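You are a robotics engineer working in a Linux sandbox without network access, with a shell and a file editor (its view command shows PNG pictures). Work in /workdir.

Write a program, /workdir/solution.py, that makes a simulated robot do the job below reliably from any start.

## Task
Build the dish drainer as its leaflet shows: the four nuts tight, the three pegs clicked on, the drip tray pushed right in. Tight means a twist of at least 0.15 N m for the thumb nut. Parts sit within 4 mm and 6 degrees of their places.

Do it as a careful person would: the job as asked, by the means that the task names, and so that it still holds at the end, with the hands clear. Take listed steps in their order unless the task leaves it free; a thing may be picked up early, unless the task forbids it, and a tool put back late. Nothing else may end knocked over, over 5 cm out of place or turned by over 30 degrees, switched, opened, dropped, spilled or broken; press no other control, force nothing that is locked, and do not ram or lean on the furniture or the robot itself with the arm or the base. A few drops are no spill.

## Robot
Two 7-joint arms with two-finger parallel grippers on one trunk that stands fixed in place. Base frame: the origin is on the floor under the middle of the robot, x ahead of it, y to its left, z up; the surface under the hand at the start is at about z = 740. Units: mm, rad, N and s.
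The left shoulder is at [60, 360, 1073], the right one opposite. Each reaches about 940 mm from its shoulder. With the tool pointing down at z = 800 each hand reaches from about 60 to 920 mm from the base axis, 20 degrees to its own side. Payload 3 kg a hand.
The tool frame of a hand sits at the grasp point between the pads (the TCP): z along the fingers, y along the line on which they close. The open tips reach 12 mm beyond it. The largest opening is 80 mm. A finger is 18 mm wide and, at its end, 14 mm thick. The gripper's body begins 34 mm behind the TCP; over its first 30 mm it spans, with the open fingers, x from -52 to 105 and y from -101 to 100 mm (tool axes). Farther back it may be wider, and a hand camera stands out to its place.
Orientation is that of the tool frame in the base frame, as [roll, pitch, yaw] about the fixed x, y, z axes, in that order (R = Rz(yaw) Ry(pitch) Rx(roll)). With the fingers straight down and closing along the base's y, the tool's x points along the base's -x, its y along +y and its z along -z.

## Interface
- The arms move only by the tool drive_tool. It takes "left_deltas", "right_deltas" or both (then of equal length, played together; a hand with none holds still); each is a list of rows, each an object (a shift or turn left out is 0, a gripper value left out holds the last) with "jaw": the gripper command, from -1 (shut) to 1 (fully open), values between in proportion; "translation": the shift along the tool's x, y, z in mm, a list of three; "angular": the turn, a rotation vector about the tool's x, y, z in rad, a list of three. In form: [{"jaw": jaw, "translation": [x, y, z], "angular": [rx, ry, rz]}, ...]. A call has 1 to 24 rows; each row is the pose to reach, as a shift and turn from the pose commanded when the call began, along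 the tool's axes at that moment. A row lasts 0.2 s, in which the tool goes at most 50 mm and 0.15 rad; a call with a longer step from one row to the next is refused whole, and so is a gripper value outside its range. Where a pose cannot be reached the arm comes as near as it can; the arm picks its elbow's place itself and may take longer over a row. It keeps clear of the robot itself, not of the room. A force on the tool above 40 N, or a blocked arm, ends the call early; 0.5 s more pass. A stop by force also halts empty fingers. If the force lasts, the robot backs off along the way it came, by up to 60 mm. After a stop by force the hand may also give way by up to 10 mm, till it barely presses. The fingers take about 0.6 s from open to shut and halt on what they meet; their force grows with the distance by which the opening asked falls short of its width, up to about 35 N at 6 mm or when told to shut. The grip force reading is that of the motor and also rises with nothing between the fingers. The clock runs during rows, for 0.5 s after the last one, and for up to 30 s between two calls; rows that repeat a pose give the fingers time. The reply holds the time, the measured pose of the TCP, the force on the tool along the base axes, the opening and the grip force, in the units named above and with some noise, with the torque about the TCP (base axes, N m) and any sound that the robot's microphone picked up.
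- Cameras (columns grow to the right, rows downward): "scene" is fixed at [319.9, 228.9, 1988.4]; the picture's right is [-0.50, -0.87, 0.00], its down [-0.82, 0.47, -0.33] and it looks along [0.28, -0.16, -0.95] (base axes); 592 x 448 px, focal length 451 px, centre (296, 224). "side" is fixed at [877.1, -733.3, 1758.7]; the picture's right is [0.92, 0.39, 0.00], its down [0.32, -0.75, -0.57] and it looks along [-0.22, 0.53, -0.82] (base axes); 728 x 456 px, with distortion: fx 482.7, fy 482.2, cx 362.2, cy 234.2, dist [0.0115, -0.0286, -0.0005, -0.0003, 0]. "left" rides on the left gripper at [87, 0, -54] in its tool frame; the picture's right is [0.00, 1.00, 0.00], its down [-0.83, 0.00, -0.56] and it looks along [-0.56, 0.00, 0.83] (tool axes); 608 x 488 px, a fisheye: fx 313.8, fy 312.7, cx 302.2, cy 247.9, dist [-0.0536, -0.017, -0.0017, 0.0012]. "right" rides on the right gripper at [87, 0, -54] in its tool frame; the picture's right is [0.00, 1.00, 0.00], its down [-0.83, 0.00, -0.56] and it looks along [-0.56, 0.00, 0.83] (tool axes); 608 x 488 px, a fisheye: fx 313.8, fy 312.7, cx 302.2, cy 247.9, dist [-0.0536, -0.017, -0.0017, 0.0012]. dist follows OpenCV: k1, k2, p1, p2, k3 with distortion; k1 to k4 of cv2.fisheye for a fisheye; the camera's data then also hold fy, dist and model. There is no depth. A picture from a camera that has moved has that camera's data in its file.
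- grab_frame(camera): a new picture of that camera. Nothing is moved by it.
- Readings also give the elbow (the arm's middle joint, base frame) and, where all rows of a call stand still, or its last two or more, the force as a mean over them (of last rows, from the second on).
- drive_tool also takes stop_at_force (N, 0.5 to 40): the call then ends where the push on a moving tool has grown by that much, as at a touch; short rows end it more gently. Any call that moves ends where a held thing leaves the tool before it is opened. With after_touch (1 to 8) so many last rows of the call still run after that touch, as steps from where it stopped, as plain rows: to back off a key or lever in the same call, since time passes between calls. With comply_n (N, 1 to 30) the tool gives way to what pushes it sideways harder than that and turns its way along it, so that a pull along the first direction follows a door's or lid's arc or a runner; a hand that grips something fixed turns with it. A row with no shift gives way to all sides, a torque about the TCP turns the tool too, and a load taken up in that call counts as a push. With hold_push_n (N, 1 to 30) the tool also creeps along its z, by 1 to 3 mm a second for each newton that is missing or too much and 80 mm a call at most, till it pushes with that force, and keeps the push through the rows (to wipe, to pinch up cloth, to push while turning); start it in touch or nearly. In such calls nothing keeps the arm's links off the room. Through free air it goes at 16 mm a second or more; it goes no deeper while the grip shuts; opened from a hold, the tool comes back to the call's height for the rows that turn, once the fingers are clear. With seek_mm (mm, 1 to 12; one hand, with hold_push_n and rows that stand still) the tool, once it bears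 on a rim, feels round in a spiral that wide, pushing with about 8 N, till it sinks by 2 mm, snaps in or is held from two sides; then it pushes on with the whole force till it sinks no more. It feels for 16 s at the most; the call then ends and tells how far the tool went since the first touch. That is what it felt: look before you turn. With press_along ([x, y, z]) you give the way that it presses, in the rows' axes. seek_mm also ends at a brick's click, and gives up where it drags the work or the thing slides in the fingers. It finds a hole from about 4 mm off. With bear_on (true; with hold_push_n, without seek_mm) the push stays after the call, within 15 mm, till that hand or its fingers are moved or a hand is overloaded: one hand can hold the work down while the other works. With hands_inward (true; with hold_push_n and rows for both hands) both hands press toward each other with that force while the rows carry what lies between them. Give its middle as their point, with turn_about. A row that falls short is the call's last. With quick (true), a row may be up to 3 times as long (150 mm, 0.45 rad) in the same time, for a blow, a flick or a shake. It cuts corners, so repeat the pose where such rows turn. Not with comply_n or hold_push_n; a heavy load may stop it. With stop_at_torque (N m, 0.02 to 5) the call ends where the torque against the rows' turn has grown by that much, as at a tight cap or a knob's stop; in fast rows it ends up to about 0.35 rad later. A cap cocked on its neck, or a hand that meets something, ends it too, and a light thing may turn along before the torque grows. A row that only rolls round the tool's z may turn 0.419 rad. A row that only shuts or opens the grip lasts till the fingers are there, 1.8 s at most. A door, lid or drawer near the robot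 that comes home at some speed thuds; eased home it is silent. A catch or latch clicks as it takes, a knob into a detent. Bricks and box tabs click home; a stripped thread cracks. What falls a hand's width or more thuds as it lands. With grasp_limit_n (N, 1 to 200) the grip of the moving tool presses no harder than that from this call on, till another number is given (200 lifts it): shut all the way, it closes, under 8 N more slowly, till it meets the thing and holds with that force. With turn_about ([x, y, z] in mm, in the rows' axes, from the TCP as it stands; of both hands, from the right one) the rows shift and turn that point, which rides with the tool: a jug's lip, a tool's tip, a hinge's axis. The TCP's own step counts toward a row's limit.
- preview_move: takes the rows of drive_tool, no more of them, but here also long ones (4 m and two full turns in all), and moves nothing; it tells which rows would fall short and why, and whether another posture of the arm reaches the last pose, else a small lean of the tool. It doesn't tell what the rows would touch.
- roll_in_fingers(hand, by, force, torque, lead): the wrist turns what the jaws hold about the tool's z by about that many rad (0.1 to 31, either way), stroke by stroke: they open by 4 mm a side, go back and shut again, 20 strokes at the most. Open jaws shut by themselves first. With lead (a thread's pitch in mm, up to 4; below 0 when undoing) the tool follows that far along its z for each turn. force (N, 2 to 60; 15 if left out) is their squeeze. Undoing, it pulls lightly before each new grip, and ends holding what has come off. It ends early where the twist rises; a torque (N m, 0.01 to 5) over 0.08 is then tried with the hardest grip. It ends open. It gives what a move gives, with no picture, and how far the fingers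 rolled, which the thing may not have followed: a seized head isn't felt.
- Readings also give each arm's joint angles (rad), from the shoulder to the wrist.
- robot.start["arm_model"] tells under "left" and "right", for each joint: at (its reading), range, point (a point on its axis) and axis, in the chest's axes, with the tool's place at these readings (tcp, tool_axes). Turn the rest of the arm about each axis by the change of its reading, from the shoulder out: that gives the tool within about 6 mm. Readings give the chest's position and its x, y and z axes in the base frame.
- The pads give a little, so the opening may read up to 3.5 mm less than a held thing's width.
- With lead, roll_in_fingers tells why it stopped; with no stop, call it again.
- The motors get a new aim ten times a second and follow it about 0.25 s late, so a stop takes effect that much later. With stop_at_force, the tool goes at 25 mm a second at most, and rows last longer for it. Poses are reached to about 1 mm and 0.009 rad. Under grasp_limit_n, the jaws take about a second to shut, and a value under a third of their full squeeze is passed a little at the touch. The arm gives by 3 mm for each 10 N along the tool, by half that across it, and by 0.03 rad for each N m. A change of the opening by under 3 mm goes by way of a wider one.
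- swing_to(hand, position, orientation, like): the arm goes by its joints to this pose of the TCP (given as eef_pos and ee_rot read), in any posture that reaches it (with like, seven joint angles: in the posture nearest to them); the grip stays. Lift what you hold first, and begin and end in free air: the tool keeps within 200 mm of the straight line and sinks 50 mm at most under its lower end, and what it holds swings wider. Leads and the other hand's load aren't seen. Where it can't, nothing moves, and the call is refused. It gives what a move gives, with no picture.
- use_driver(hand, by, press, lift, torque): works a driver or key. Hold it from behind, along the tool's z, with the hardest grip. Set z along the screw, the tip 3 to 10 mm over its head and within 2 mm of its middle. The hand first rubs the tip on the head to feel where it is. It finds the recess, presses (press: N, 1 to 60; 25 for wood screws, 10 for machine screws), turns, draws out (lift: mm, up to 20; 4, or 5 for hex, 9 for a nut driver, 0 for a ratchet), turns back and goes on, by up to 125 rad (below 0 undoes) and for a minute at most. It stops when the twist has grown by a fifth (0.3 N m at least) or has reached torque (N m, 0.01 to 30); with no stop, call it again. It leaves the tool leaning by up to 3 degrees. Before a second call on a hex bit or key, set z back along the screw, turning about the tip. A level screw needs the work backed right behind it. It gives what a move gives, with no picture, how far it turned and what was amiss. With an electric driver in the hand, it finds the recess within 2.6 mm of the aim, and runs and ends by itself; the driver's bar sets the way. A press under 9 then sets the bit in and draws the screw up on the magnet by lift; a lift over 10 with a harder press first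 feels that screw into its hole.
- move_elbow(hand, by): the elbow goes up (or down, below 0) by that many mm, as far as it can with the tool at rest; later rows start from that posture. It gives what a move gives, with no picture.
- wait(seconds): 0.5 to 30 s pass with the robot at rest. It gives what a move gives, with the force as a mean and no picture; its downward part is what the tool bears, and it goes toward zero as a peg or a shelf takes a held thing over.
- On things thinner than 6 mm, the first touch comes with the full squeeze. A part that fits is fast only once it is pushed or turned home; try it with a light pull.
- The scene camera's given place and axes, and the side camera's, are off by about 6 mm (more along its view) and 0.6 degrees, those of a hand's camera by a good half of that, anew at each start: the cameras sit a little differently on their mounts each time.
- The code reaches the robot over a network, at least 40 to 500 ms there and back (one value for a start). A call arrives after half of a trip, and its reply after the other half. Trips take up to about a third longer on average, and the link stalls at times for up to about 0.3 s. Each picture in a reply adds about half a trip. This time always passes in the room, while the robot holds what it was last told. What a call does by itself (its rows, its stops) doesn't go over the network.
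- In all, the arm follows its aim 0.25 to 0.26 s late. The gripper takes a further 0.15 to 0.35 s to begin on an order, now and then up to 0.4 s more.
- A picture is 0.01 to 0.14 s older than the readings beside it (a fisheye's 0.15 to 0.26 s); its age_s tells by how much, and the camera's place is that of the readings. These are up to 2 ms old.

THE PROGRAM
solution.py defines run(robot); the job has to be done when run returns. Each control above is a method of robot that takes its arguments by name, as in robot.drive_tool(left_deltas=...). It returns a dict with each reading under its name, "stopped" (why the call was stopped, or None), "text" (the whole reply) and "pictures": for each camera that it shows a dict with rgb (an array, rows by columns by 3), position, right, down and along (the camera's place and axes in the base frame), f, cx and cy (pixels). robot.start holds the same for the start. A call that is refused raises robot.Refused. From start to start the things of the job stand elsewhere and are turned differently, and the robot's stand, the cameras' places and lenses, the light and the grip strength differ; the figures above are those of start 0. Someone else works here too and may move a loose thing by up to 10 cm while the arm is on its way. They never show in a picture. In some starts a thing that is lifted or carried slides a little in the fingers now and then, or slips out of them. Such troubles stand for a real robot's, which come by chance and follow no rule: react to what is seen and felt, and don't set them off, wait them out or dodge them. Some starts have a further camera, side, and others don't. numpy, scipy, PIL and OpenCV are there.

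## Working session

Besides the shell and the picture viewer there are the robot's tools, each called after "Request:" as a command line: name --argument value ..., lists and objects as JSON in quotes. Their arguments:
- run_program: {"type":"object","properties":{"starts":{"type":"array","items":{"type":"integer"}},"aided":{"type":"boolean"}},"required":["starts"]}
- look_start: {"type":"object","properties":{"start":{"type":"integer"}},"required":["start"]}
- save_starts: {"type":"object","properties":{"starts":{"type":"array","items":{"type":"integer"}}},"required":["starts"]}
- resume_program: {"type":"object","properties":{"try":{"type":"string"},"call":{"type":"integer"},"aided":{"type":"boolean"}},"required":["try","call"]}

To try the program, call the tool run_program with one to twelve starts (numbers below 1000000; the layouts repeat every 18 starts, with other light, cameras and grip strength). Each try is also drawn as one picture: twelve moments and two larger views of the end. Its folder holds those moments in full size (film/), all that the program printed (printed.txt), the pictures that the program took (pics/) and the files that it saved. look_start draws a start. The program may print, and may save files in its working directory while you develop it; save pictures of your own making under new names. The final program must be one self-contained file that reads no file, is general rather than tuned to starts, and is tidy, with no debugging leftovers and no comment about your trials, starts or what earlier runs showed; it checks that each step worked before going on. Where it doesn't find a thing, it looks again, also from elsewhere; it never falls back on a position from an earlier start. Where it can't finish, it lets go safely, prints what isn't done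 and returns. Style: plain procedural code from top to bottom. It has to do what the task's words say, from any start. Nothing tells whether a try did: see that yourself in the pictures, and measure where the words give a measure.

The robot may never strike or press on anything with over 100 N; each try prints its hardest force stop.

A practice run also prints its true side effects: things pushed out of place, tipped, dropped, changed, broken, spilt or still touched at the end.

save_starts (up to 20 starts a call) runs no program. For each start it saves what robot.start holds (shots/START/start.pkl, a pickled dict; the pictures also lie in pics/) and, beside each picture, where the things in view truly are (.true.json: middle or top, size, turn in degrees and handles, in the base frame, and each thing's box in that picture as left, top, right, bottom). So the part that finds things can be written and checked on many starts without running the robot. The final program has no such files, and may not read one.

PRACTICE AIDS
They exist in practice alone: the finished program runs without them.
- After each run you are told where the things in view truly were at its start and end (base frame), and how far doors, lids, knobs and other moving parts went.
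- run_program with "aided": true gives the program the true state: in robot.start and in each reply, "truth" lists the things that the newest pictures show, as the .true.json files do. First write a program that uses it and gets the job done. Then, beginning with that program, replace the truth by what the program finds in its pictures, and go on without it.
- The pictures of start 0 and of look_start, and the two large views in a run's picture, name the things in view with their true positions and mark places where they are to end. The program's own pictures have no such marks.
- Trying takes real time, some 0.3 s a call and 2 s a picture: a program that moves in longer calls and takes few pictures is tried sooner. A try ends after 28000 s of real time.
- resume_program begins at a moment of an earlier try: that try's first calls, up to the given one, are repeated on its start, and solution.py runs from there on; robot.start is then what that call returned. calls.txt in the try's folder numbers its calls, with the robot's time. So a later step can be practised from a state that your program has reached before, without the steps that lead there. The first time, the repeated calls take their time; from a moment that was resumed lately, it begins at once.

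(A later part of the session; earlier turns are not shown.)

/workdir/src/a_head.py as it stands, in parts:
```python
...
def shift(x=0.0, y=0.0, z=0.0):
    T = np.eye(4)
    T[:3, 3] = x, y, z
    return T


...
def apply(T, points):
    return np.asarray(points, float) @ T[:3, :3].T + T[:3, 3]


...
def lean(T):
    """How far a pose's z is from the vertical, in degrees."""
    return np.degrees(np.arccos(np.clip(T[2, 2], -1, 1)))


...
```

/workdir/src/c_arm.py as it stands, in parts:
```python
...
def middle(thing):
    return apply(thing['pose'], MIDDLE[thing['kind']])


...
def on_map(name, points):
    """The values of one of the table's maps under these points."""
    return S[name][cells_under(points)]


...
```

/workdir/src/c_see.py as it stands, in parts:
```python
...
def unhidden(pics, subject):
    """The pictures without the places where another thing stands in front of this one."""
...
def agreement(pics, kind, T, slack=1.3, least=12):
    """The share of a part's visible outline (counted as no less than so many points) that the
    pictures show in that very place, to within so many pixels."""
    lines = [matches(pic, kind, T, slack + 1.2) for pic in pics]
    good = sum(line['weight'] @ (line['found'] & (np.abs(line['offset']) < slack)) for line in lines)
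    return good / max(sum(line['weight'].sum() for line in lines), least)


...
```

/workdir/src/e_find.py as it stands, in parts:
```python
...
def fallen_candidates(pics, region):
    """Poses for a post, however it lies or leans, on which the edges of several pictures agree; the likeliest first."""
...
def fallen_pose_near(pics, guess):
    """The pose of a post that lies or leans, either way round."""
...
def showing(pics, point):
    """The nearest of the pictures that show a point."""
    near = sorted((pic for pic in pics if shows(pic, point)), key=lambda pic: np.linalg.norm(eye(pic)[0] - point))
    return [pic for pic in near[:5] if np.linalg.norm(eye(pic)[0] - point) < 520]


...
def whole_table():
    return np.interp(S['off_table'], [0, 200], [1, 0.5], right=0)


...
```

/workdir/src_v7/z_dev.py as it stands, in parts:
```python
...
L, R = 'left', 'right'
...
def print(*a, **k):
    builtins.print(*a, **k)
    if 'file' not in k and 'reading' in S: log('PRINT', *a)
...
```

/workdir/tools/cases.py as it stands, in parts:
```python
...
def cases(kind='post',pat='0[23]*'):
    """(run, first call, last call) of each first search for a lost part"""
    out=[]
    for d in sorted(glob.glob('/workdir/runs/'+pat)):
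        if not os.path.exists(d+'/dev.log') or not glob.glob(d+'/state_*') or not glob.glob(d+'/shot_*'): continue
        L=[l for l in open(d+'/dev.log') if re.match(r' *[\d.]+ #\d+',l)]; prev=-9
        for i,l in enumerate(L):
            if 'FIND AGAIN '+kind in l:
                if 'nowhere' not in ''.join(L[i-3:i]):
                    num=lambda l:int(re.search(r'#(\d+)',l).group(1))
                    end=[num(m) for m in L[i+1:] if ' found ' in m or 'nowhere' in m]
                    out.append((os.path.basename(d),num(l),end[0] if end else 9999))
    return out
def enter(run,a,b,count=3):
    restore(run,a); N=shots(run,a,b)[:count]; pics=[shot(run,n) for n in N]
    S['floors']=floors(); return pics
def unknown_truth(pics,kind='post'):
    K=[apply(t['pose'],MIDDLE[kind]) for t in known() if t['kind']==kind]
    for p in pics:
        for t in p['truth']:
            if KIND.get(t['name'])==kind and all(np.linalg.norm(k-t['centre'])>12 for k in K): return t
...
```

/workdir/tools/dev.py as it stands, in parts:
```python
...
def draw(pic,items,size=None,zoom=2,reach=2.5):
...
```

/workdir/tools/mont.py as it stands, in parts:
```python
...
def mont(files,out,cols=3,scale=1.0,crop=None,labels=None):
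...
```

```bash
cd /workdir; cat > /tmp/det5.py <<'EOF'
from det4 import *
def one(c):
    out=[]
    for n in (3,5,7):
        pics=enter(*c,n); t=unknown_truth(pics)
        if not t or c[0]<'029': return
        if len(pics)<n-1: break
        out.append('|')
        for T in islice(fallen_candidates(pics,whole_table()),5):
            th={'kind':'post','pose':T}; near=unhidden(showing(pics,middle(th)),th)
            if len(near)<2 or lean(T)<20: continue
            T,s=fallen_pose_near(near,T); d=np.linalg.norm(apply(T,[0,0,83.5])-t['centre'])
            if s>0.58 or d<8: out.append('%.2f/%d%s'%(s,d,'' if d<40 else '(n%d %s L%d)'%(len(near),apply(T,[0,0,83.5]).round(),lean(T))))
    print(c[0][-4:],c[1],t['tilt'],*out,flush=True)
if __name__=='__main__':
    import multiprocessing as mp
    mp.Pool(2).map(one,cases(),1)
EOF
cd /tmp; python3 det5.py
```

```text
rt37 278 0 | 0.63/125(n3 [481. -23. 749.] L93) 0.65/131(n3 [482. -34. 752.] L95) 0.65/145(n3 [493. -44. 748.] L88)
rt40 285 0 |
rt51 392 7 | 0.87/514(n3 [475. 228. 746.] L90) 0.89/514(n3 [476. 228. 746.] L90) 0.59/486(n3 [502. 213. 776.] L70) 0.62/524(n3 [478. 240. 749.] L89) | 0.85/515(n5 [475. 228. 745.] L90) 0.85/515(n5 [475. 228. 745.] L90) 0.71/702(n2 [367. 386. 748.] L89) | 0.82/514(n5 [475. 227. 745.] L90) 0.79/514(n5 [475. 227. 745.] L90)
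rt54 335 90 | 0.91/1 0.91/1 0.68/82(n3 [615. -71. 748.] L92) | 0.82/1 0.83/1 0.83/1 0.82/1 | 0.82/1 0.82/1 0.82/1 0.64/11
rt56 302 90 | | |
rt56 645 90 | 0.63/1220(n3 [982. 442. 750.] L93) 0.68/1246(n2 [1038.  286.  817.] L27) 0.70/1187(n3 [987. 357. 745.] L90) 0.68/1166(n2 [994. 233. 766.] L75) | 0.59/1244(n5 [994. 481. 750.] L90) 0.68/1200(n5 [993. 375. 749.] L89) 0.69/1245(n4 [1036.  286.  818.] L28) | 0.70/1243(n5 [994. 479. 750.] L88) 0.59/1185(n5 [992. 333. 749.] L87) 0.73/1245(n5 [1036.  286.  818.] L28)
rt57 282 90 | 0.72/5 0.89/3 0.89/1
rt60 300 90 | 0.69/16 | 0.93/1 0.93/1 0.93/1 0.93/1 0.93/1
rt59 278 90 | 0.79/4 0.80/4 | 0.81/3 0.69/8 0.80/3
rt64 349 90 | 0.86/1 0.86/1 0.86/1
rt59 337 90 | 0.70/3 0.62/3 0.64/115(n3 [487. -84. 746.] L90) | 0.69/3 0.71/0 0.68/0 | 0.73/1 0.70/1 0.66/4 0.65/3 0.68/4
2000 268 35 | 0.68/184(n2 [574. -82. 798.] L91) 0.61/168(n3 [ 578. -103.  818.] L91) | 0.59/178(n3 [578. -86. 819.] L89) 0.59/178(n4 [579. -86. 819.] L87) | 0.71/2
2001 283 90 | 0.89/1 0.90/1 0.91/1 0.90/1 | 0.91/0 0.91/0 0.82/3 0.91/0 0.88/17
2001 420 90 | 0.91/2 0.90/2 0.91/2
2000 485 35 | 0.60/654(n3 [976. 411. 757.] L100) 0.76/610(n3 [945. 379. 796.] L80) | 0.61/681(n5 [978. 439. 754.] L85) 0.61/676(n5 [979. 433. 753.] L85) 0.62/674(n5 [973. 435. 760.] L80) | 0.61/684(n5 [986. 438. 747.] L89)
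2002 446 90 | 0.81/0 0.81/0 0.64/7 0.81/0 0.81/0 | 0.84/0 0.84/0 0.83/0 0.84/0
2002 300 94 | 0.78/17 0.79/16 | 0.79/2 0.80/2 0.61/22 0.80/2 | 0.77/2 0.76/19
2002 512 87 | 0.87/1 0.88/2 0.75/8 0.87/17
2003 408 0 |
2003 229 90 | 0.82/0 0.82/0 0.80/0 | 0.74/0 0.63/2 0.63/265(n4 [481. -64. 750.] L91) | 0.70/0 0.69/0 0.70/1 0.68/0
2004 240 64 | 0.88/0 0.89/0 | 0.89/0 0.89/0 | 0.91/1 0.92/1 0.90/1
2005 244 90 | 0.91/0 0.84/3 0.89/0 0.83/3 0.83/3 | 0.59/4 0.58/16 0.64/5 0.59/4 0.61/4 | 0.60/5 0.67/3 0.60/5 0.68/4 0.64/17
2005 445 90 | 0.93/0 0.92/0 0.75/17 0.59/26 | 0.90/0 0.58/29 0.89/0 0.61/18 0.68/7
2005 325 90 | 0.94/0 0.94/0 0.94/0 0.94/0 | 0.89/0 0.89/0 0.71/4 | 0.93/0 0.70/4 0.89/0 0.73/1
2005 528 0 |
2005 487 90 | 0.90/2 0.90/2 0.74/4 0.77/5
2006 264 65 | 0.81/0 0.59/35 0.81/0 0.82/0 0.63/37 | 0.83/1 0.82/1 0.82/1 | 0.91/0
2008 331 0 |
2007 275 36 | 0.90/0 0.71/23 0.74/22 0.89/0 0.64/25 | 0.90/0 0.60/22 0.92/0 0.91/0 0.72/1 | 0.92/0 0.91/0 0.91/0 0.91/0
2009 279 0 |
2009 369 93 | 0.77/5 0.77/4 0.79/4 | 0.84/2 0.84/2 0.84/2 0.82/2
2008 428 90 | 0.83/1 0.83/1 0.83/1 | 0.80/0 0.83/0 0.82/1 | 0.84/1 0.86/1 0.86/1
2010 196 0 |
2009 488 90 | 0.75/1 0.73/15 0.58/142(n2 [479. -30. 752.] L86) | 0.72/17 0.72/17 0.74/1 | 0.78/0 0.79/0 0.79/0 0.74/17
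2011 272 0 |
2011 322 90 | 0.92/0 0.92/1 0.88/17
2010 257 93 | 0.78/1 | 0.78/0 | 0.79/0 0.80/1 0.54/2 0.65/13
2011 391 90 | 0.74/4 0.73/14 | 0.80/2 0.75/17 0.79/1
```

```bash
cd /tmp; python3 - <<'EOF'
s=open('/tmp/det5.py').read()
s=s.replace("if s>0.58 or d<8: out.append('%.2f/%d%s'%(s,d,'' if d<40 else '(n%d %s L%d)'%(len(near),apply(T,[0,0,83.5]).round(),lean(T))))",
"if s>0.58 or d<8: out.append((d,s,max(agreement(near,'post',T@shift(z=z),least=200) for z in (-80,80)),max(agreement(near,'post',T@shift(z=z),least=200) for z in (-160,160)),c))").replace("        out.append('|')\n","").replace("print(c[0][-4:],c[1],t['tilt'],*out,flush=True)","return out").replace("    mp.Pool(2).map(one,cases(),1)","""    R=[r for o in mp.Pool(2).map(one,cases(),1) if o for r in o]
    pickle.dump(R,open('/tmp/R.pkl','wb'))
    t=np.array([r[:4] for r in R if r[0]<20]); print(np.percentile(t[:,1:],[0,5,25,50,75,95,100],axis=0)); print(np.percentile(t[:,2]/t[:,1],[0,5,25,50,75,95,100]))
    for r in R:
        if r[0]>40: print(np.round(r[:4],2),round(r[2]/r[1],2),r[4][0])""")
open('/tmp/det6.py','w').write(s)
EOF
python3 det6.py
```

```text
[[0.54 0.29 0.05]
 [0.63 0.33 0.09]
 [0.74 0.38 0.12]
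 [0.82 0.42 0.15]
 [0.89 0.46 0.2 ]
 [0.93 0.57 0.31]
 [0.94 0.65 0.41]]
[0.37 0.39 0.47 0.52 0.63 0.73 0.86]
[125.22   0.63   0.53   0.29] 0.84 029_start37
[131.21   0.65   0.43   0.18] 0.66 029_start37
[145.52   0.65   0.41   0.26] 0.63 029_start37
[514.75   0.87   0.58   0.42] 0.67 029_start51
[514.62   0.89   0.56   0.4 ] 0.63 029_start51
[486.92   0.59   0.38   0.18] 0.65 029_start51
[524.5    0.62   0.46   0.27] 0.74 029_start51
[515.16   0.85   0.56   0.35] 0.66 029_start51
[515.24   0.85   0.57   0.37] 0.67 029_start51
[702.17   0.71   0.66   0.47] 0.93 029_start51
[514.96   0.82   0.56   0.36] 0.68 029_start51
[514.99   0.79   0.55   0.33] 0.69 029_start51
[82.32  0.68  0.48  0.3 ] 0.7 030_start54
[1220.69    0.63    0.59    0.46] 0.93 030_start56
[1246.01    0.68    0.46    0.13] 0.68 030_start56
[1187.73    0.7     0.66    0.39] 0.93 030_start56
[1166.75    0.68    0.48    0.27] 0.71 030_start56
[1244.75    0.59    0.64    0.6 ] 1.08 030_start56
[1200.2     0.68    0.66    0.48] 0.98 030_start56
[1245.04    0.69    0.7     0.25] 1.02 030_start56
[1243.99    0.7     0.64    0.53] 0.91 030_start56
[1185.25    0.59    0.52    0.49] 0.89 030_start56
[1245.46    0.73    0.7     0.45] 0.96 030_start56
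[115.38   0.64   0.52   0.31] 0.81 032_start59
[184.4    0.68   0.5    0.21] 0.74 034_start2000
[168.88   0.61   0.43   0.23] 0.71 034_start2000
[178.27   0.59   0.61   0.26] 1.03 034_start2000
[178.09   0.59   0.52   0.3 ] 0.89 034_start2000
[654.11   0.6    0.49   0.18] 0.82 034_start2000
[610.68   0.76   0.66   0.26] 0.87 034_start2000
[681.21   0.61   0.61   0.44] 0.99 034_start2000
[676.25   0.61   0.65   0.49] 1.07 034_start2000
[674.93   0.62   0.7    0.42] 1.12 034_start2000
[684.25   0.61   0.53   0.35] 0.87 034_start2000
[265.34   0.63   0.59   0.37] 0.93 034_start2003
[142.21   0.58   0.35   0.14] 0.61 034_start2009
```

```bash
cd /tmp; cat > /tmp/det3.py <<'EOF'
from det4 import *
ims=[]
c=[c for c in cases() if (c[0][-4:],c[1])==('rt51',392)][0]
pics=enter(*c,3)
T=next(fallen_candidates(pics,whole_table())); th={'kind':'post','pose':T}; near=unhidden(showing(pics,middle(th)),th)
T,s=fallen_pose_near(near,T); print(on_map('off_boards',apply(T,[[0,0,0],[0,0,150]])))
ims+=[draw(p,[('post',T)],640) for p in pics]
mont(ims,'/workdir/view/lean.png',3,0.85)
EOF
python3 det3.py
```

```text
[54.   19.18]
```

View /workdir/view/lean.png

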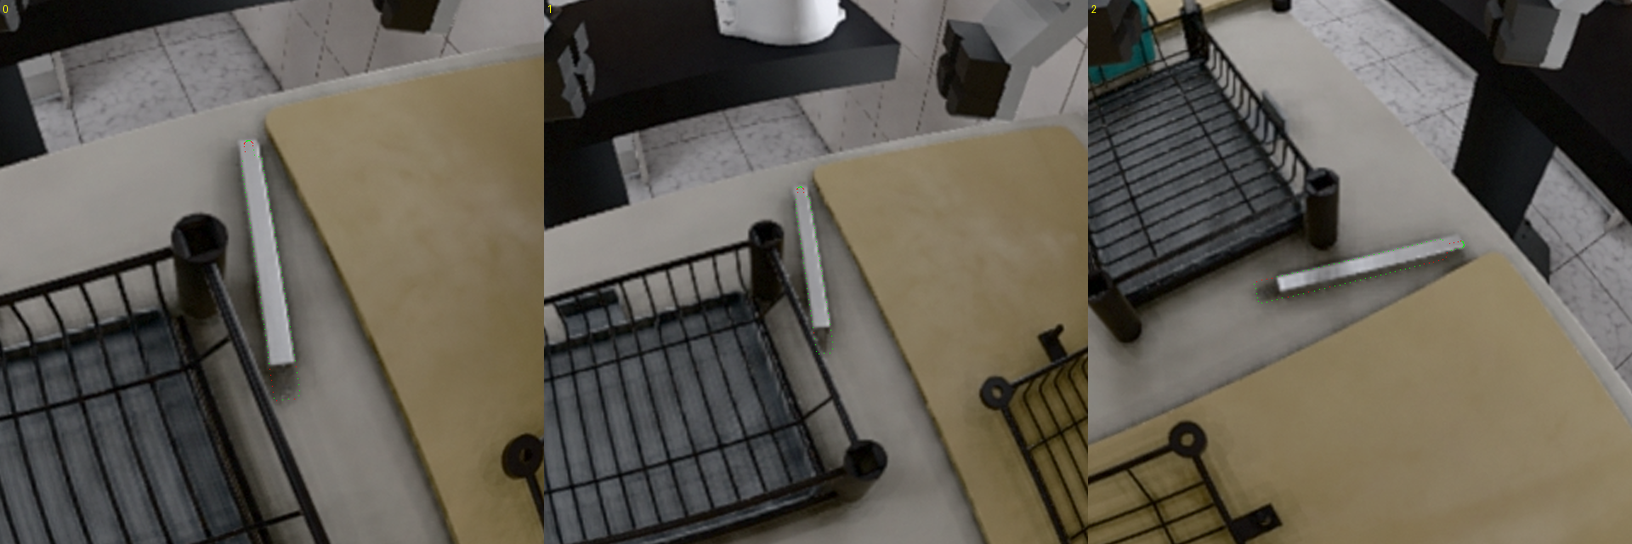

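```bash
cd /workdir; ls; wc -l src/*; cat mk.sh; awk 'length>120 {print FILENAME": "FNR}' src/*.py
```

```text
mk.sh
pics
runs
shots
solution.py
src
src_v0
src_v1
src_v2
src_v3
src_v4
src_v5
src_v6
src_v7
start0
tools
view
    56 src/0_base0.py
   118 src/a_head.py
   101 src/b_shapes.py
   136 src/c_arm.py
   228 src/c_see.py
   221 src/d_move.py
   496 src/e_find.py
   371 src/f_handle.py
    77 src/fit.py
   448 src/g_steps.py
    95 src/z_dev.py
  2347 total
#!/bin/bash
cat src/[a-y]_*.py src/z_dev.py ${1:-/tmp/m.py} > solution.py; python3 -c "import solution"
src/0_base0.py: 37
src/0_base0.py: 50
src/e_find.py: 182
src/z_dev.py: 5
src/z_dev.py: 7
src/z_dev.py: 12
src/z_dev.py: 14
src/z_dev.py: 27
src/z_dev.py: 42
src/z_dev.py: 43
src/z_dev.py: 44
src/z_dev.py: 45
src/z_dev.py: 52
src/z_dev.py: 54
src/z_dev.py: 61
src/z_dev.py: 64
src/z_dev.py: 70
src/z_dev.py: 73
src/z_dev.py: 75
src/z_dev.py: 76
src/z_dev.py: 78
src/z_dev.py: 85
```

```bash
cd /workdir; cat src/e_find.py
```

```text
# ---------------------------------------------------------------- finding parts anywhere on the table

SLICES = {'frame': [FRAME_RIM], 'basket': [BASKET_RIM], 'tray': [12], 'cup': [15, 55, 95], 'peg': [12], 'nut': [10],
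          'post': range(45, 146, 20)}
DISTANCE = {'frame': 270, 'basket': 260, 'tray': 250, 'cup': 200, 'post': 190, 'peg': 160, 'nut': 140}
LOOKOUTS = [(400, 400, 0, -15), (680, 420, -60, -10), (580, 130, 75, -12), (380, 100, -10, 0)]  # x, y, yaw, pitch
FLOORS = {'frame': FRAME_RIM - 28.5, 'basket': BASKET_RIM - 28.5, 'tray': 4}  # where a dropped part may come to lie
POST_SIDES = (-7.2, 7.2)  # about how far a post's outline is from its axis
SURE = 0.58  # the share of its outline by which a part counts as seen
VERY_SURE = 0.8  # the share that leaves no doubt


def blurred(image, mm):
    return cv2.GaussianBlur(np.asarray(image, np.float32), (0, 0), mm / CELL)


def area(*outlines):
    """A map of the convex hulls of these sets of points."""
    mask = np.zeros(MAP, np.uint8)
    for points in outlines:
        cells = np.round((points[:, :2] - GRID[0, 0]) / CELL).astype(np.int32)
        cv2.fillConvexPoly(mask, cv2.convexHull(cells[:, ::-1].copy()), 1)
    return mask > 0


def distance_from(mask):
    return np.minimum(cv2.distanceTransform((~mask).astype(np.uint8), cv2.DIST_L2, 5), 1e4) * CELL


def footprints(things):
    return area(*[points_of([thing]) for thing in things])


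def known():
    return [thing for thing in others(S['load']) if thing['kind'] != 'holder' and not thing.get('lost')]


def floors():
    """A map of the height of the floors of the frame, the basket and the tray; 0 elsewhere."""
    heights = np.zeros(MAP)
    for thing in known():
        if thing['kind'] in FLOORS:
            corners = apply(raised(thing['pose'], FLOORS[thing['kind']]), block(-122, 122, -80, 80, 0, 0))
            heights = np.maximum(heights, area(corners) * corners[:, 2].mean())
    return heights


def taken():
    """A map of the places where a part is known to be, but for those floors that are being searched."""
    small = [thing for thing in known() if thing['kind'] not in FLOORS]
    return footprints(known()) & (S['floors'] == 0) | footprints(small)


def from_above(pic, image, height, aside=0.0):
    """What an image shows at this height (and so far aside), as a map of the table, and how well it sees each cell."""
    out = GRID[::3, ::3] - eye(pic)[0][:2]
    across = out[..., ::-1] * [1, -1] / (np.linalg.norm(out, axis=2, keepdims=True) + 1e-6)
    points = np.dstack([GRID[::3, ::3] + aside * across, np.full(out.shape[:2], height)])
    coarse = np.dstack([project(pic, points), np.sum((points - eye(pic)[0]) ** 2, 2)]).astype(np.float32)
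    fine = cv2.warpAffine(coarse, np.eye(2, 3) * 3, MAP[::-1], borderMode=cv2.BORDER_REPLICATE)
    pixels, closeness = fine[..., :2], np.minimum(1e5 / fine[..., 2], 1.5)
    return sample(image, pixels), (sample(pic['free'], pixels) > 250) * closeness


def upright_edges(pic):
    """An image of the edges that point at the spot under the camera."""
    out = np.dstack(np.indices(pic['free'].shape)[::-1]) - project(pic, eye(pic)[0] - [0, 0, 100])
    out /= np.linalg.norm(out, axis=2, keepdims=True) + 1e-6
    down, right = np.gradient(cv2.GaussianBlur(cue(pic, 'any'), (0, 0), 0.7), axis=(0, 1))
    across = np.linalg.norm(right * out[..., 1:] - down * out[..., :1], axis=2)
    along = np.linalg.norm(right * out[..., :1] + down * out[..., 1:], axis=2)
    return cv2.dilate(np.clip((across - 3 * along) / 0.025, 0, 1).astype(np.float32), np.ones((3, 3)))


def evidence(pic, kind):
    """A map of how much a picture speaks for such a part, and the weight of each cell."""
    heights = [np.maximum(S['table'] + BOARD / 2, S['floors'][::3, ::3]) + z for z in SLICES[kind]]
    if kind == 'post':
        image = upright_edges(pic)
        sides = [[from_above(pic, image, z, aside) for z in heights] for aside in POST_SIDES]
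        shown, weight = np.moveaxis(sides, 2, 0)
        return ((shown * weight).sum(1) / (weight.sum(1) + 1e-6)).min(0) - 0.3, weight.mean((0, 1))
    image = cue(pic, 'blue' if kind == 'tray' else COLOUR[kind][0])
    shown, weight = np.moveaxis([from_above(pic, image, z) for z in heights], 1, 0)
    if kind == 'tray':
        shown = np.clip(shown - S['neutral'][pic['hand']], -0.02, 0.12)
    if kind in ('cup', 'peg'):
        shown = np.log(np.clip(shown, 0.02, 0.2) / 0.02)
    return shown.mean(0), weight.min(0)


def likeness(pics, kind):
    """For each cell of the map, how much it looks like the place of such a part, and at which yaw."""
    total, weights = sum(np.array([shown * weight, weight]) for shown, weight in (evidence(pic, kind) for pic in pics))
    image = np.float32(total / (weights + (1 if kind == 'post' else 0.01)))
    if kind in ('post', 'cup'):
        return image if kind == 'post' else blurred(image, 25), np.zeros(image.shape)
    size = int(np.abs(cloud(kind)[:, :2]).max() / CELL * 1.2) + 16
    best, yaws = np.full(MAP, -np.inf), np.zeros(MAP)
    for yaw in range(0, 360, 4 if SYMMETRY[kind] == 1 else 360):
        shape = np.zeros((2 * size + 1,) * 2, np.uint8)
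        for piece in SHAPES[kind]:
            if piece[:, 2].min() <= SLICES[kind][0] <= piece[:, 2].max():
                corners = (apply(turn(z=yaw), piece)[:, 1::-1] / CELL + size) * 16
                cv2.fillConvexPoly(shape, cv2.convexHull(corners.astype(np.int32)), 1, cv2.LINE_8, 4)
        kernel = blurred(shape, 2.5) - blurred(shape, 10)
        score = cv2.filter2D(image, -1, kernel / np.abs(kernel).sum())
        best, yaws = np.maximum(best, score), np.where(score > best, yaw, yaws)
    return best, yaws


def candidates(pics, kind, region):
    """The places that look like such a part and hold no known thing, the likeliest first.
    The region is a map of weights."""
    score, yaw = likeness(pics, kind)
    feet = np.min([np.linalg.norm(GRID - shoulder(hand)[:2], axis=2) for hand in SIDE], 0) < ARM_FOOT + 70
    score = np.where((region > 0) & ~feet, score * region, -np.inf)
    while score.max() > -np.inf:
        score[distance_from(taken()) < 8] = -np.inf
        cell = np.unravel_index(score.argmax(), score.shape)
        yield shift(*GRID[cell], max(ground(GRID[cell]), S['floors'][cell])) @ turn(z=yaw[cell])
        score[np.linalg.norm(GRID - GRID[cell], axis=2) < (22 if kind in ('post', 'peg', 'nut') else 50)] = -np.inf


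def straight_edges(pic):
    """The straight edges over the table that belong to no board or known thing, as the rays to their two ends."""
    centre, axes = eye(pic)
    rays = np.dstack([*np.meshgrid(np.arange(-400, 400), np.arange(-320, 260)), np.full((580, 800), pic['f'])])
    view = np.uint8(np.clip(190 * sample(cue(pic, 'any'), lens(pic, rays)), 0, 255))
    found = [cv2.createLineSegmentDetector().detect(plane)[0] for plane in cv2.split(view)[::2]]
    ends = np.vstack([np.zeros((0, 1, 4))] + [lines for lines in found if lines is not None]).reshape(-1, 2, 2)
    ends = unit((ends[np.linalg.norm(ends[:, 0] - ends[:, 1], axis=1) > 18] @ np.eye(2, 3) + rays[0, 0]) @ axes)
    behind = np.linspace(ends[:, 0], ends[:, 1], 20)
    behind = centre + behind * (S['table'] + BOARD / 2 - centre[2]) / np.minimum(behind[..., 2:], -0.01)
    unknown = shows(without(pic, [thing for thing in known() if thing['kind'] != 'tray']), behind)
    unknown &= np.abs(on_map('off_boards', behind)) > 8
    return ends[(unknown.mean(0) > 0.4) & (on_map('off_table', behind).min(0) < 60) & (ends[..., 2].min(1) < -0.4)]


def shared_axes(first, second):
    """The two ends of each piece of a post's axis that would explain an edge in each of two pictures."""
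    (a, A), (b, B) = first, second
    planes_a, planes_b = unit(np.cross(A[:, 0], A[:, 1])), unit(np.cross(B[:, 0], B[:, 1]))
    for side_a, side_b in product(POST_SIDES, repeat=2):
        start = a + side_a * planes_a
        far = ((b - start) @ planes_b.T + side_b)[:, None] / (A @ planes_b.T)
        ends = (start[:, None, None] + far[..., None] * A[:, :, None]).transpose(0, 2, 1, 3)
        ends = ends[np.sum(unit(ends.mean(2) - b) * unit(B.mean(1)), 2) > np.sum(B[:, 0] * B[:, 1], 1) - 0.005]
        heights, length = ends[..., 2] - S['table'], np.linalg.norm(ends[:, 0] - ends[:, 1], axis=1)
        yield from ends[(heights.min(1) > 0) & (heights.max(1) < 200) & (length < STUD_TOP)]


def edges_beside(centre, ends, points, ways):
    """For each side of these lines in space: how much of each edge runs beside them, and how far along them."""
    rays, out = ends.transpose(1, 2, 0), centre - points
    slant = 1 - (ways @ rays) ** 2
    along = (np.sum(out * ways, 1, keepdims=True) - (ways @ rays) * (out @ rays)) / slant
    aside = np.cross(out, ways) @ rays / np.sqrt(slant)
    span = np.ptp(along, axis=0)
    span *= (np.abs(along).max(0) < 130) & (span < STUD_TOP)
    return np.array([span * (np.abs(aside - side).max(0) < 3) for side in POST_SIDES]), along.mean(0)


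def fallen_candidates(pics, region):
    """Poses for a post, however it lies or leans, on which the edges of several pictures agree; the likeliest first."""
    seen = [(eye(pic)[0], straight_edges(pic)) for pic in pics[-8:]]
    lines = np.reshape([line for pair in combinations(seen, 2) for line in shared_axes(*pair)], (-1, 2, 3))
    lines = lines[region[cells_under(lines)].min(1) > 0]
    points, ways = lines.mean(1), unit(lines[:, 0] - lines[:, 1])
    score, lengths, moments = np.zeros((3, len(lines)))
    for (centre, ends), some in product(seen, np.array_split(np.arange(len(lines)), 10)):
        span, along = edges_beside(centre, ends, points[some], ways[some])
        score[some] += np.sqrt(np.minimum(span.sum(2), 200)).sum(0) * region[cells_under(points[some])]
        lengths[some] += span.sum((0, 2))
        moments[some] += (span * along).sum((0, 2))
    while score.max(initial=0) > 0:
        k = score.argmax()
        way = ways[k] * np.copysign(1, ways[k, 2])
        side = unit(np.cross([0, 0, 1], way))
        yield framed(points[k] + ways[k] * moments[k] / lengths[k] - SHOULDER / 2 * way, [np.cross(side, way), side, way])
        score[(np.linalg.norm(np.cross(points - points[k], way), axis=1) < 15) & (np.abs(ways @ way) > 0.97)] = 0


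def guesses(pics, kind, region):
    """The candidates for a part; for a post that has been lost, in turn with those for one that has fallen over."""
    fallen = fallen_candidates(pics, region) if kind == 'post' and loose('holder') else iter(())
    for guess in candidates(pics, kind, region):
        yield from islice(fallen, 1)
        yield guess


def rests(kind, guess):
    """Ways in which a part may rest about where the guess has it, in groups, the likeliest first."""
    centre = apply(guess, MIDDLE[kind])
    upright = shift(*centre[:2], max(ground(centre), points_of([{'kind': kind, 'pose': guess}])[:, 2].min()))
    yield [guess]
    yield [upright @ turn(z=yaw) for yaw in range(0, 360 // SYMMETRY[kind], 30)]
    half = MIDDLE[kind][2]
    for tilt, height in [(90, np.abs(cloud(kind)[:, 0]).max())] + [(30, 13), (180, half)] * (kind == 'nut'):
        yield [raised(upright, height) @ turn(z=yaw) @ turn(y=tilt) @ shift(z=-half)
               for yaw in range(0, 360, 30 if tilt < 180 else 360)]


def flat_pose_near(pics, kind, guess):
    """The pose of a flat part, on the table or a board and either way round."""
    poses = guess, on_table(guess), raised(on_table(guess), BOARD)
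    poses = [fit(pics, kind, T, ON_TABLE, (12, 7, 4, 3)) for T in poses]
    for flips in ((0,), (0, 180)):
        poses = [fit(pics, kind, T @ turn(z=flip), ANY_WAY, (4, 3, 2), stiffness=2) for T in poses for flip in flips]
        poses = [max(poses, key=lambda T: agreement(pics, kind, T, 2))]
    return poses[0], agreement(pics, kind, poses[0])


def clearance(T):
    """How high a post in this pose is over the table and the boards; 0 if it is well over them on another thing."""
    points = apply(T, cloud('post'))
    height = (points[:, 2] - ground(points, 0, 10)).min()
    foot = points[points[:, 2] < points[:, 2].min() + 25]
    return 0 if height > 15 and cdist(foot, points_of(known() + loose('holder'))).min() < 5 else height


def fallen_pose_near(pics, guess):
    """The pose of a post that lies or leans, either way round."""
    rolls = (0,) if abs(lean(guess) - 90) < 10 else (0, 30, 60)
    across = [shift(x, y) @ turn(z=roll) for x, y in ((0, 0), (5, 0), (-5, 0), (0, 5), (0, -5)) for roll in rolls]
    along = [shift(z=z) @ flip for z in (0, -12, 12, -24, 24) for flip in (shift(), shift(z=SHOULDER) @ turn(x=180))]
    stiffness, best = np.array([0.3, 0.3, 0, 0.1, 0.1, 2]), (-np.inf, guess)
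    for changes in (across, along, across):
        for T in best[1] @ changes:
            T = fit(pics, 'post', raised(T, -min(clearance(T), 15)), ON_TABLE, (7, 4, 3))
            T = fit(pics, 'post', T, ANY_WAY, (4, 3, 2, 2), stiffness=stiffness, about=T @ shift(z=SHOULDER / 2))
            share = agreement(pics, 'post', T, least=200) - max(abs(clearance(T)) - 1.5, 0) / 20
            best = max(best, (share, T), key=lambda item: item[0])
    return best[::-1]


def pose_near(pics, kind, guess, enough=0.85):
    """The pose near the guess that fits the pictures best, and the share of its outline that they show."""
    if SYMMETRY[kind] == 1:
        return flat_pose_near(pics, kind, guess)
    if kind == 'post' and lean(guess) > TOPPLED:
        return fallen_pose_near(pics, guess)
    best = (0.0, guess)
    for group in rests(kind, guess):
        for T in group:
            T = fit(pics, kind, fit(pics, kind, T, (0, 1, 2), (12, 7)), ANY_WAY, (8, 5, 3, 2, 2))
            doubt = 0.14 * (lean(T) > 3.5) if kind == 'post' else 0.04 * (lean(T) > 45)
            best = max(best, (agreement(pics, kind, T) - doubt, T), key=lambda item: item[0])
        if best[0] > enough:
            break
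    return grounded(pics, kind, best[1]), best[0]


def grounded(pics, kind, T):
    """Refines a pose by the knowledge that a part so near the table or a board rests on it."""
    upright = kind in ('nut', 'peg') and lean(T) < 6
    if upright:
        T = fit(pics, kind, shift(*spot(T)), (0, 1, 2))
    levels = S['table'] + np.array([BOARD] if kind == 'post' else [0, BOARD])
    for _ in range(2):
        rise = min(levels - apply(T, np.vstack(SHAPES[kind]))[:, 2].min(), key=abs)
        if abs(rise) < 6:
            T = fit(pics, kind, raised(T, rise), (0, 1) if upright else (0, 1, 3, 4, 5))
    return T


def stands_free(thing):
    """Whether a part rests on the table, a board or a floor, and in no known thing's place."""
    if is_fallen_post(thing):
        return abs(clearance(thing['pose'])) < 4
    height = points_of([thing])[:, 2].min() - max(S['table'], on_map('floors', middle(thing)))
    return -6 < height < BOARD + 6 and not taken()[area(middle(thing)[None])].any()


def showing(pics, point):
    """The nearest of the pictures that show a point."""
    near = sorted((pic for pic in pics if shows(pic, point)), key=lambda pic: np.linalg.norm(eye(pic)[0] - point))
    return [pic for pic in near[:5] if np.linalg.norm(eye(pic)[0] - point) < 520]


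def proof(thing, seen_closely):
    """The share of its outline by which a part counts as found.  It is more for a post, which has no colour."""
    if thing['kind'] != 'post':
        return SURE
    return (0.68 if seen_closely else 0.75) + 0.05 * is_fallen_post(thing)


def search(kind, number, pics, region):
    """Finds so many more parts of a kind in a region, with a closer look where the pictures leave a doubt."""
    found, visited, doubts = [], [], []
    for _ in range(number + 4):
        if doubts:
            visited.append(doubts[0])
            pics += views(apply(doubts[0], MIDDLE[kind]), 260, pitches=(0, 12))
        doubts = []
        for guess in guesses(pics, kind, region):
            thing = {'kind': kind, 'pose': guess}
            near = unhidden(showing(pics, middle(thing)), thing)
            rays = np.array([unit(eye(pic)[0] - middle(thing)) for pic in near]).reshape(-1, 3)
            seen_closely = any(apart(guess, T)[0] < 30 for T in visited)
            if (rays @ rays.T).min(initial=1) < (0.97 if seen_closely else 0.88):
                thing['pose'], share = pose_near(near, kind, guess, 0.7)
                if share > (VERY_SURE if doubts else proof(thing, seen_closely)) and stands_free(thing):
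                    S['things'].append(thing)
                    found.append(thing)
                    if len(found) == number:
                        return found
                    continue
            if not seen_closely:
                doubts.append(guess)
            if len(doubts) == 6:
                break
    raise Trouble('a %s is nowhere to be seen' % kind)


def look_round():
    """Pictures of the whole table, from both hands."""
    pics = []
    for hand, side in SIDE.items():
        for x, y, yaw, pitch in LOOKOUTS:
            T = pointing(side * yaw, pitch)
            travel(hand, placed(T, [x, side * y, 1080] - apply(T, CAMERA)), 80)
            pics.append(picture(hand))
    return pics


def calibrate(pics):
    """Finds the frame, and from it how the hand cameras really sit on their mounts."""
    thick = [k for k, piece in enumerate(SHAPES['frame']) if len(piece) > 16 or piece[:, 2].min() > FRAME_RIM - 3]
    T = next(candidates(pics, 'frame', np.ones(MAP, bool)))
    T = fit(showing(pics, spot(T)), 'frame', T, ON_TABLE, (12, 8), thick)
    for hand in ('left', 'right'):
        pics += views(apply(T, [20, 0, 40]), DISTANCE['frame'], pitches=(25, 0, -25), hand=hand)
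    near = [pic for pic in pics if shows(pic, apply(T, MIDDLE['frame']))]
    T = fit(near, 'frame', T, LEVEL, (12, 8, 6), thick, tuple(SIDE))
    T = fit(near, 'frame', T, LEVEL, (4, 3, 2, 2), None, tuple(SIDE))
    for hand in SIDE:
        if sum(agreement([pic], 'frame', T) > 0.8 for pic in near if pic['hand'] == hand) < 3:
            raise Trouble('the frame is not seen well enough')
    S.update(calibrated=True, table=T[2, 3], frame={'kind': 'frame', 'pose': T})
    S['things'].append(S['frame'])


def map_table(pics):
    """Maps the boards on which the parts are laid out, the table between them, and the free room over it."""
    for hand in SIDE:
        hues = [cue(pic, 'blue')[pic['free'] > 0] for pic in pics if pic['hand'] == hand]
        S['neutral'][hand] = np.median(np.concatenate(hues))
    masks = [np.float32(cue(pic, 'blue') < S['neutral'][pic['hand']] - 0.22) for pic in pics]
    shown, weight = np.moveaxis([from_above(pic, mask, S['table'] + BOARD) for pic, mask in zip(pics, masks)], 1, 0)
    tan = np.uint8((shown * weight).sum(0) > 0.45 * weight.sum(0))
    count, labels = cv2.connectedComponents(cv2.morphologyEx(tan, cv2.MORPH_OPEN, np.ones((7, 7), np.uint8)))
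    boards = []
    for centre, size, yaw in (cv2.minAreaRect(np.float32(GRID[labels == k])) for k in range(1, count)):
        if min(size) > 200:
            kind = 'narrow board' if min(size) < 310 else 'wide board'
            T = shift(*centre, S['table']) @ turn(z=yaw + 90 * (size[0] > size[1]))
            boards.append(apply(fit(pics, kind, T, ON_TABLE, (16, 12, 8, 5, 3)), SHAPES[kind][0])[:, :2])
    table = area(np.vstack(boards + [points_of([S['frame']])[:, :2]] * (len(boards) < 2)))
    room = (distance_from(table) < 45) | footprints([S['frame']]) | (np.abs(GRID) < PARKED[:2] + 110).all(2)
    S['off_boards'] = distance_from(area(*boards)) - distance_from(~area(*boards))
    S['off_table'] = distance_from(table) - distance_from(~table)
    S['off_room'] = distance_from(np.maximum.accumulate(room[::-1])[::-1])


def whole_table():
    return np.interp(S['off_table'], [0, 200], [1, 0.5], right=0)


def survey():
    """Finds every part, keeping high up until the tall ones are known."""
    S.update(things=[], lowest=S['table'] + 210, calibrated=False, mount={hand: np.zeros(6) for hand in SIDE},
             neutral={}, off_boards=np.full(MAP, 99.0), off_room=np.zeros(MAP), floors=np.zeros(MAP))
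    start = S['robot'].start
    S['camera'] = {hand: inv(tool(hand, start)) @ camera_pose(start['pictures'][hand]) for hand in SIDE}
    pics = look_round()
    calibrate(pics)
    map_table(pics)
    for kind in ('basket', 'tray', 'cup', 'post', 'peg', 'nut'):
        search(kind, NUMBER[kind], pics, whole_table())
    note_holders()
    S['lowest'] = S['table']


def note_holders():
    """Notes the square holders in which the posts stand.  They are turned like the rows that they form."""
    feet = np.array([complex(*spot(post['pose'])[:2]) for post in loose('post')])
    spans = feet[:, None] - feet
    rows = np.sum(spans[np.abs(spans) < 1.25 * np.abs(spans[spans != 0]).min()] ** 4)
    square = turn(z=np.angle(rows, deg=True) / 4)
    S['things'] += [{'kind': 'holder', 'pose': placed(square, spot(post['pose']))} for post in loose('post')]


def squared(pics, T):
    """A post in a holder is turned like that, which its own outline tells less well, and marks the holder's place."""
    for holder in loose('holder'):
        if lean(T) < 3 and apart(T, holder['pose'])[0] < 6 and abs(wrap(heading(T) - heading(holder['pose']), 90)) < 16:
            T = fit(pics, 'post', T @ turn(z=wrap(heading(holder['pose']) - heading(T), 90)), (0, 1, 3, 4))
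            holder['pose'] = placed(holder['pose'], spot(T))
    return T


def on_table(T):
    """The pose of a flat part, without the small errors that lift or tilt it."""
    return shift(*spot(T)[:2], S['table']) @ turn(z=heading(T))


def loose(*kinds):
    return [thing for thing in S['things'] if thing['kind'] in kinds and 'seat' not in thing]


def mounted(*kinds):
    return [thing for thing in S['things'] if 'seat' in thing and (thing['kind'] in kinds or not kinds)]


def is_fallen_post(thing):
    return thing['kind'] == 'post' and lean(thing['pose']) > TOPPLED


def fallen_posts():
    return [post for post in loose('post') if is_fallen_post(post)]


def nearest_to(thing, *kinds):
    """The loose parts of these kinds, by their distance from a thing."""
    return sorted(loose(*kinds), key=lambda other: np.linalg.norm(middle(other) - middle(thing)))


def find_again(thing):
    """Searches for a part that is not where it was: first round that place, then all over the table."""
    last = middle(thing)
    thing['lost'] = True
    S.update(lowest=S['table'] + 235, floors=floors() * (thing['kind'] not in FLOORS))
    try:
        pics = views(np.append(last[:2], S['table'] + 20), 300, pitches=(0, 0, 0))
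        try:
            found = search(thing['kind'], 1, pics, np.linalg.norm(GRID - last[:2], axis=2) < 220)
        except Trouble:
            found = search(thing['kind'], 1, pics + look_round(), whole_table())
        thing['pose'] = found[0]['pose']
        thing['lost'] = False
        S['things'] = others(*found)
    finally:
        S.update(lowest=S['table'], floors=np.zeros(MAP))


def locate(thing):
    """Looks closely at a part from two sides, or from more if in doubt, and notes its pose.  Gives the pictures."""
    kind = thing['kind']
    for _ in range(3):
        if thing.get('lost'):
            find_again(thing)
        pics = unhidden(views(middle(thing), DISTANCE[kind], thing), thing)
        T, share = pose_near(pics, kind, thing['pose'])
        if 0.4 < share < VERY_SURE:
            pics = unhidden(views(middle(thing), DISTANCE[kind], thing, earlier=pics), thing)
            T, share = pose_near(pics, kind, thing['pose'])
        if share > SURE:
            thing['pose'] = squared(pics, T) if kind == 'post' else T
            return pics
        thing['lost'] = True
    raise Trouble('the %s is not seen well enough' % kind)


def follow_drainer(pics):
    """Corrects the pose of the frame and of all that is on it.  Tells whether the pictures show it there."""
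    top = (mounted('basket') or [S['frame']])[0]
    pics = unhidden(pics, top)
    T = fit(pics, top['kind'], top['pose'], ON_TABLE, (5, 3, 2, 2), stiffness=0.5)
    if agreement(pics, top['kind'], T, least=400) < SURE:
        return False
    change = T @ inv(top['pose'])
    for thing in [S['frame']] + mounted():
        thing['pose'] = change @ thing['pose']
    return True


def locate_drainer():
    """Looks at the frame with all that is on it, and searches for it if it has been moved."""
    frame = S['frame']
    for _ in range(3):
        pics = views(apply(frame['pose'], [20, 0, 110 if mounted('basket') else 40]), DISTANCE['frame'], frame)
        seen, before = follow_drainer(pics), frame['pose']
        for thing in [frame] + mounted():
            thing['lost'] = not seen
        if seen:
            return pics
        if S['load']:
            break
        find_again(frame)
        frame['pose'] = on_table(frame['pose'])
        for thing in mounted():
            thing.update(pose=frame['pose'] @ inv(before) @ thing['pose'], lost=False)
    raise Trouble('the frame is not seen well enough')
```

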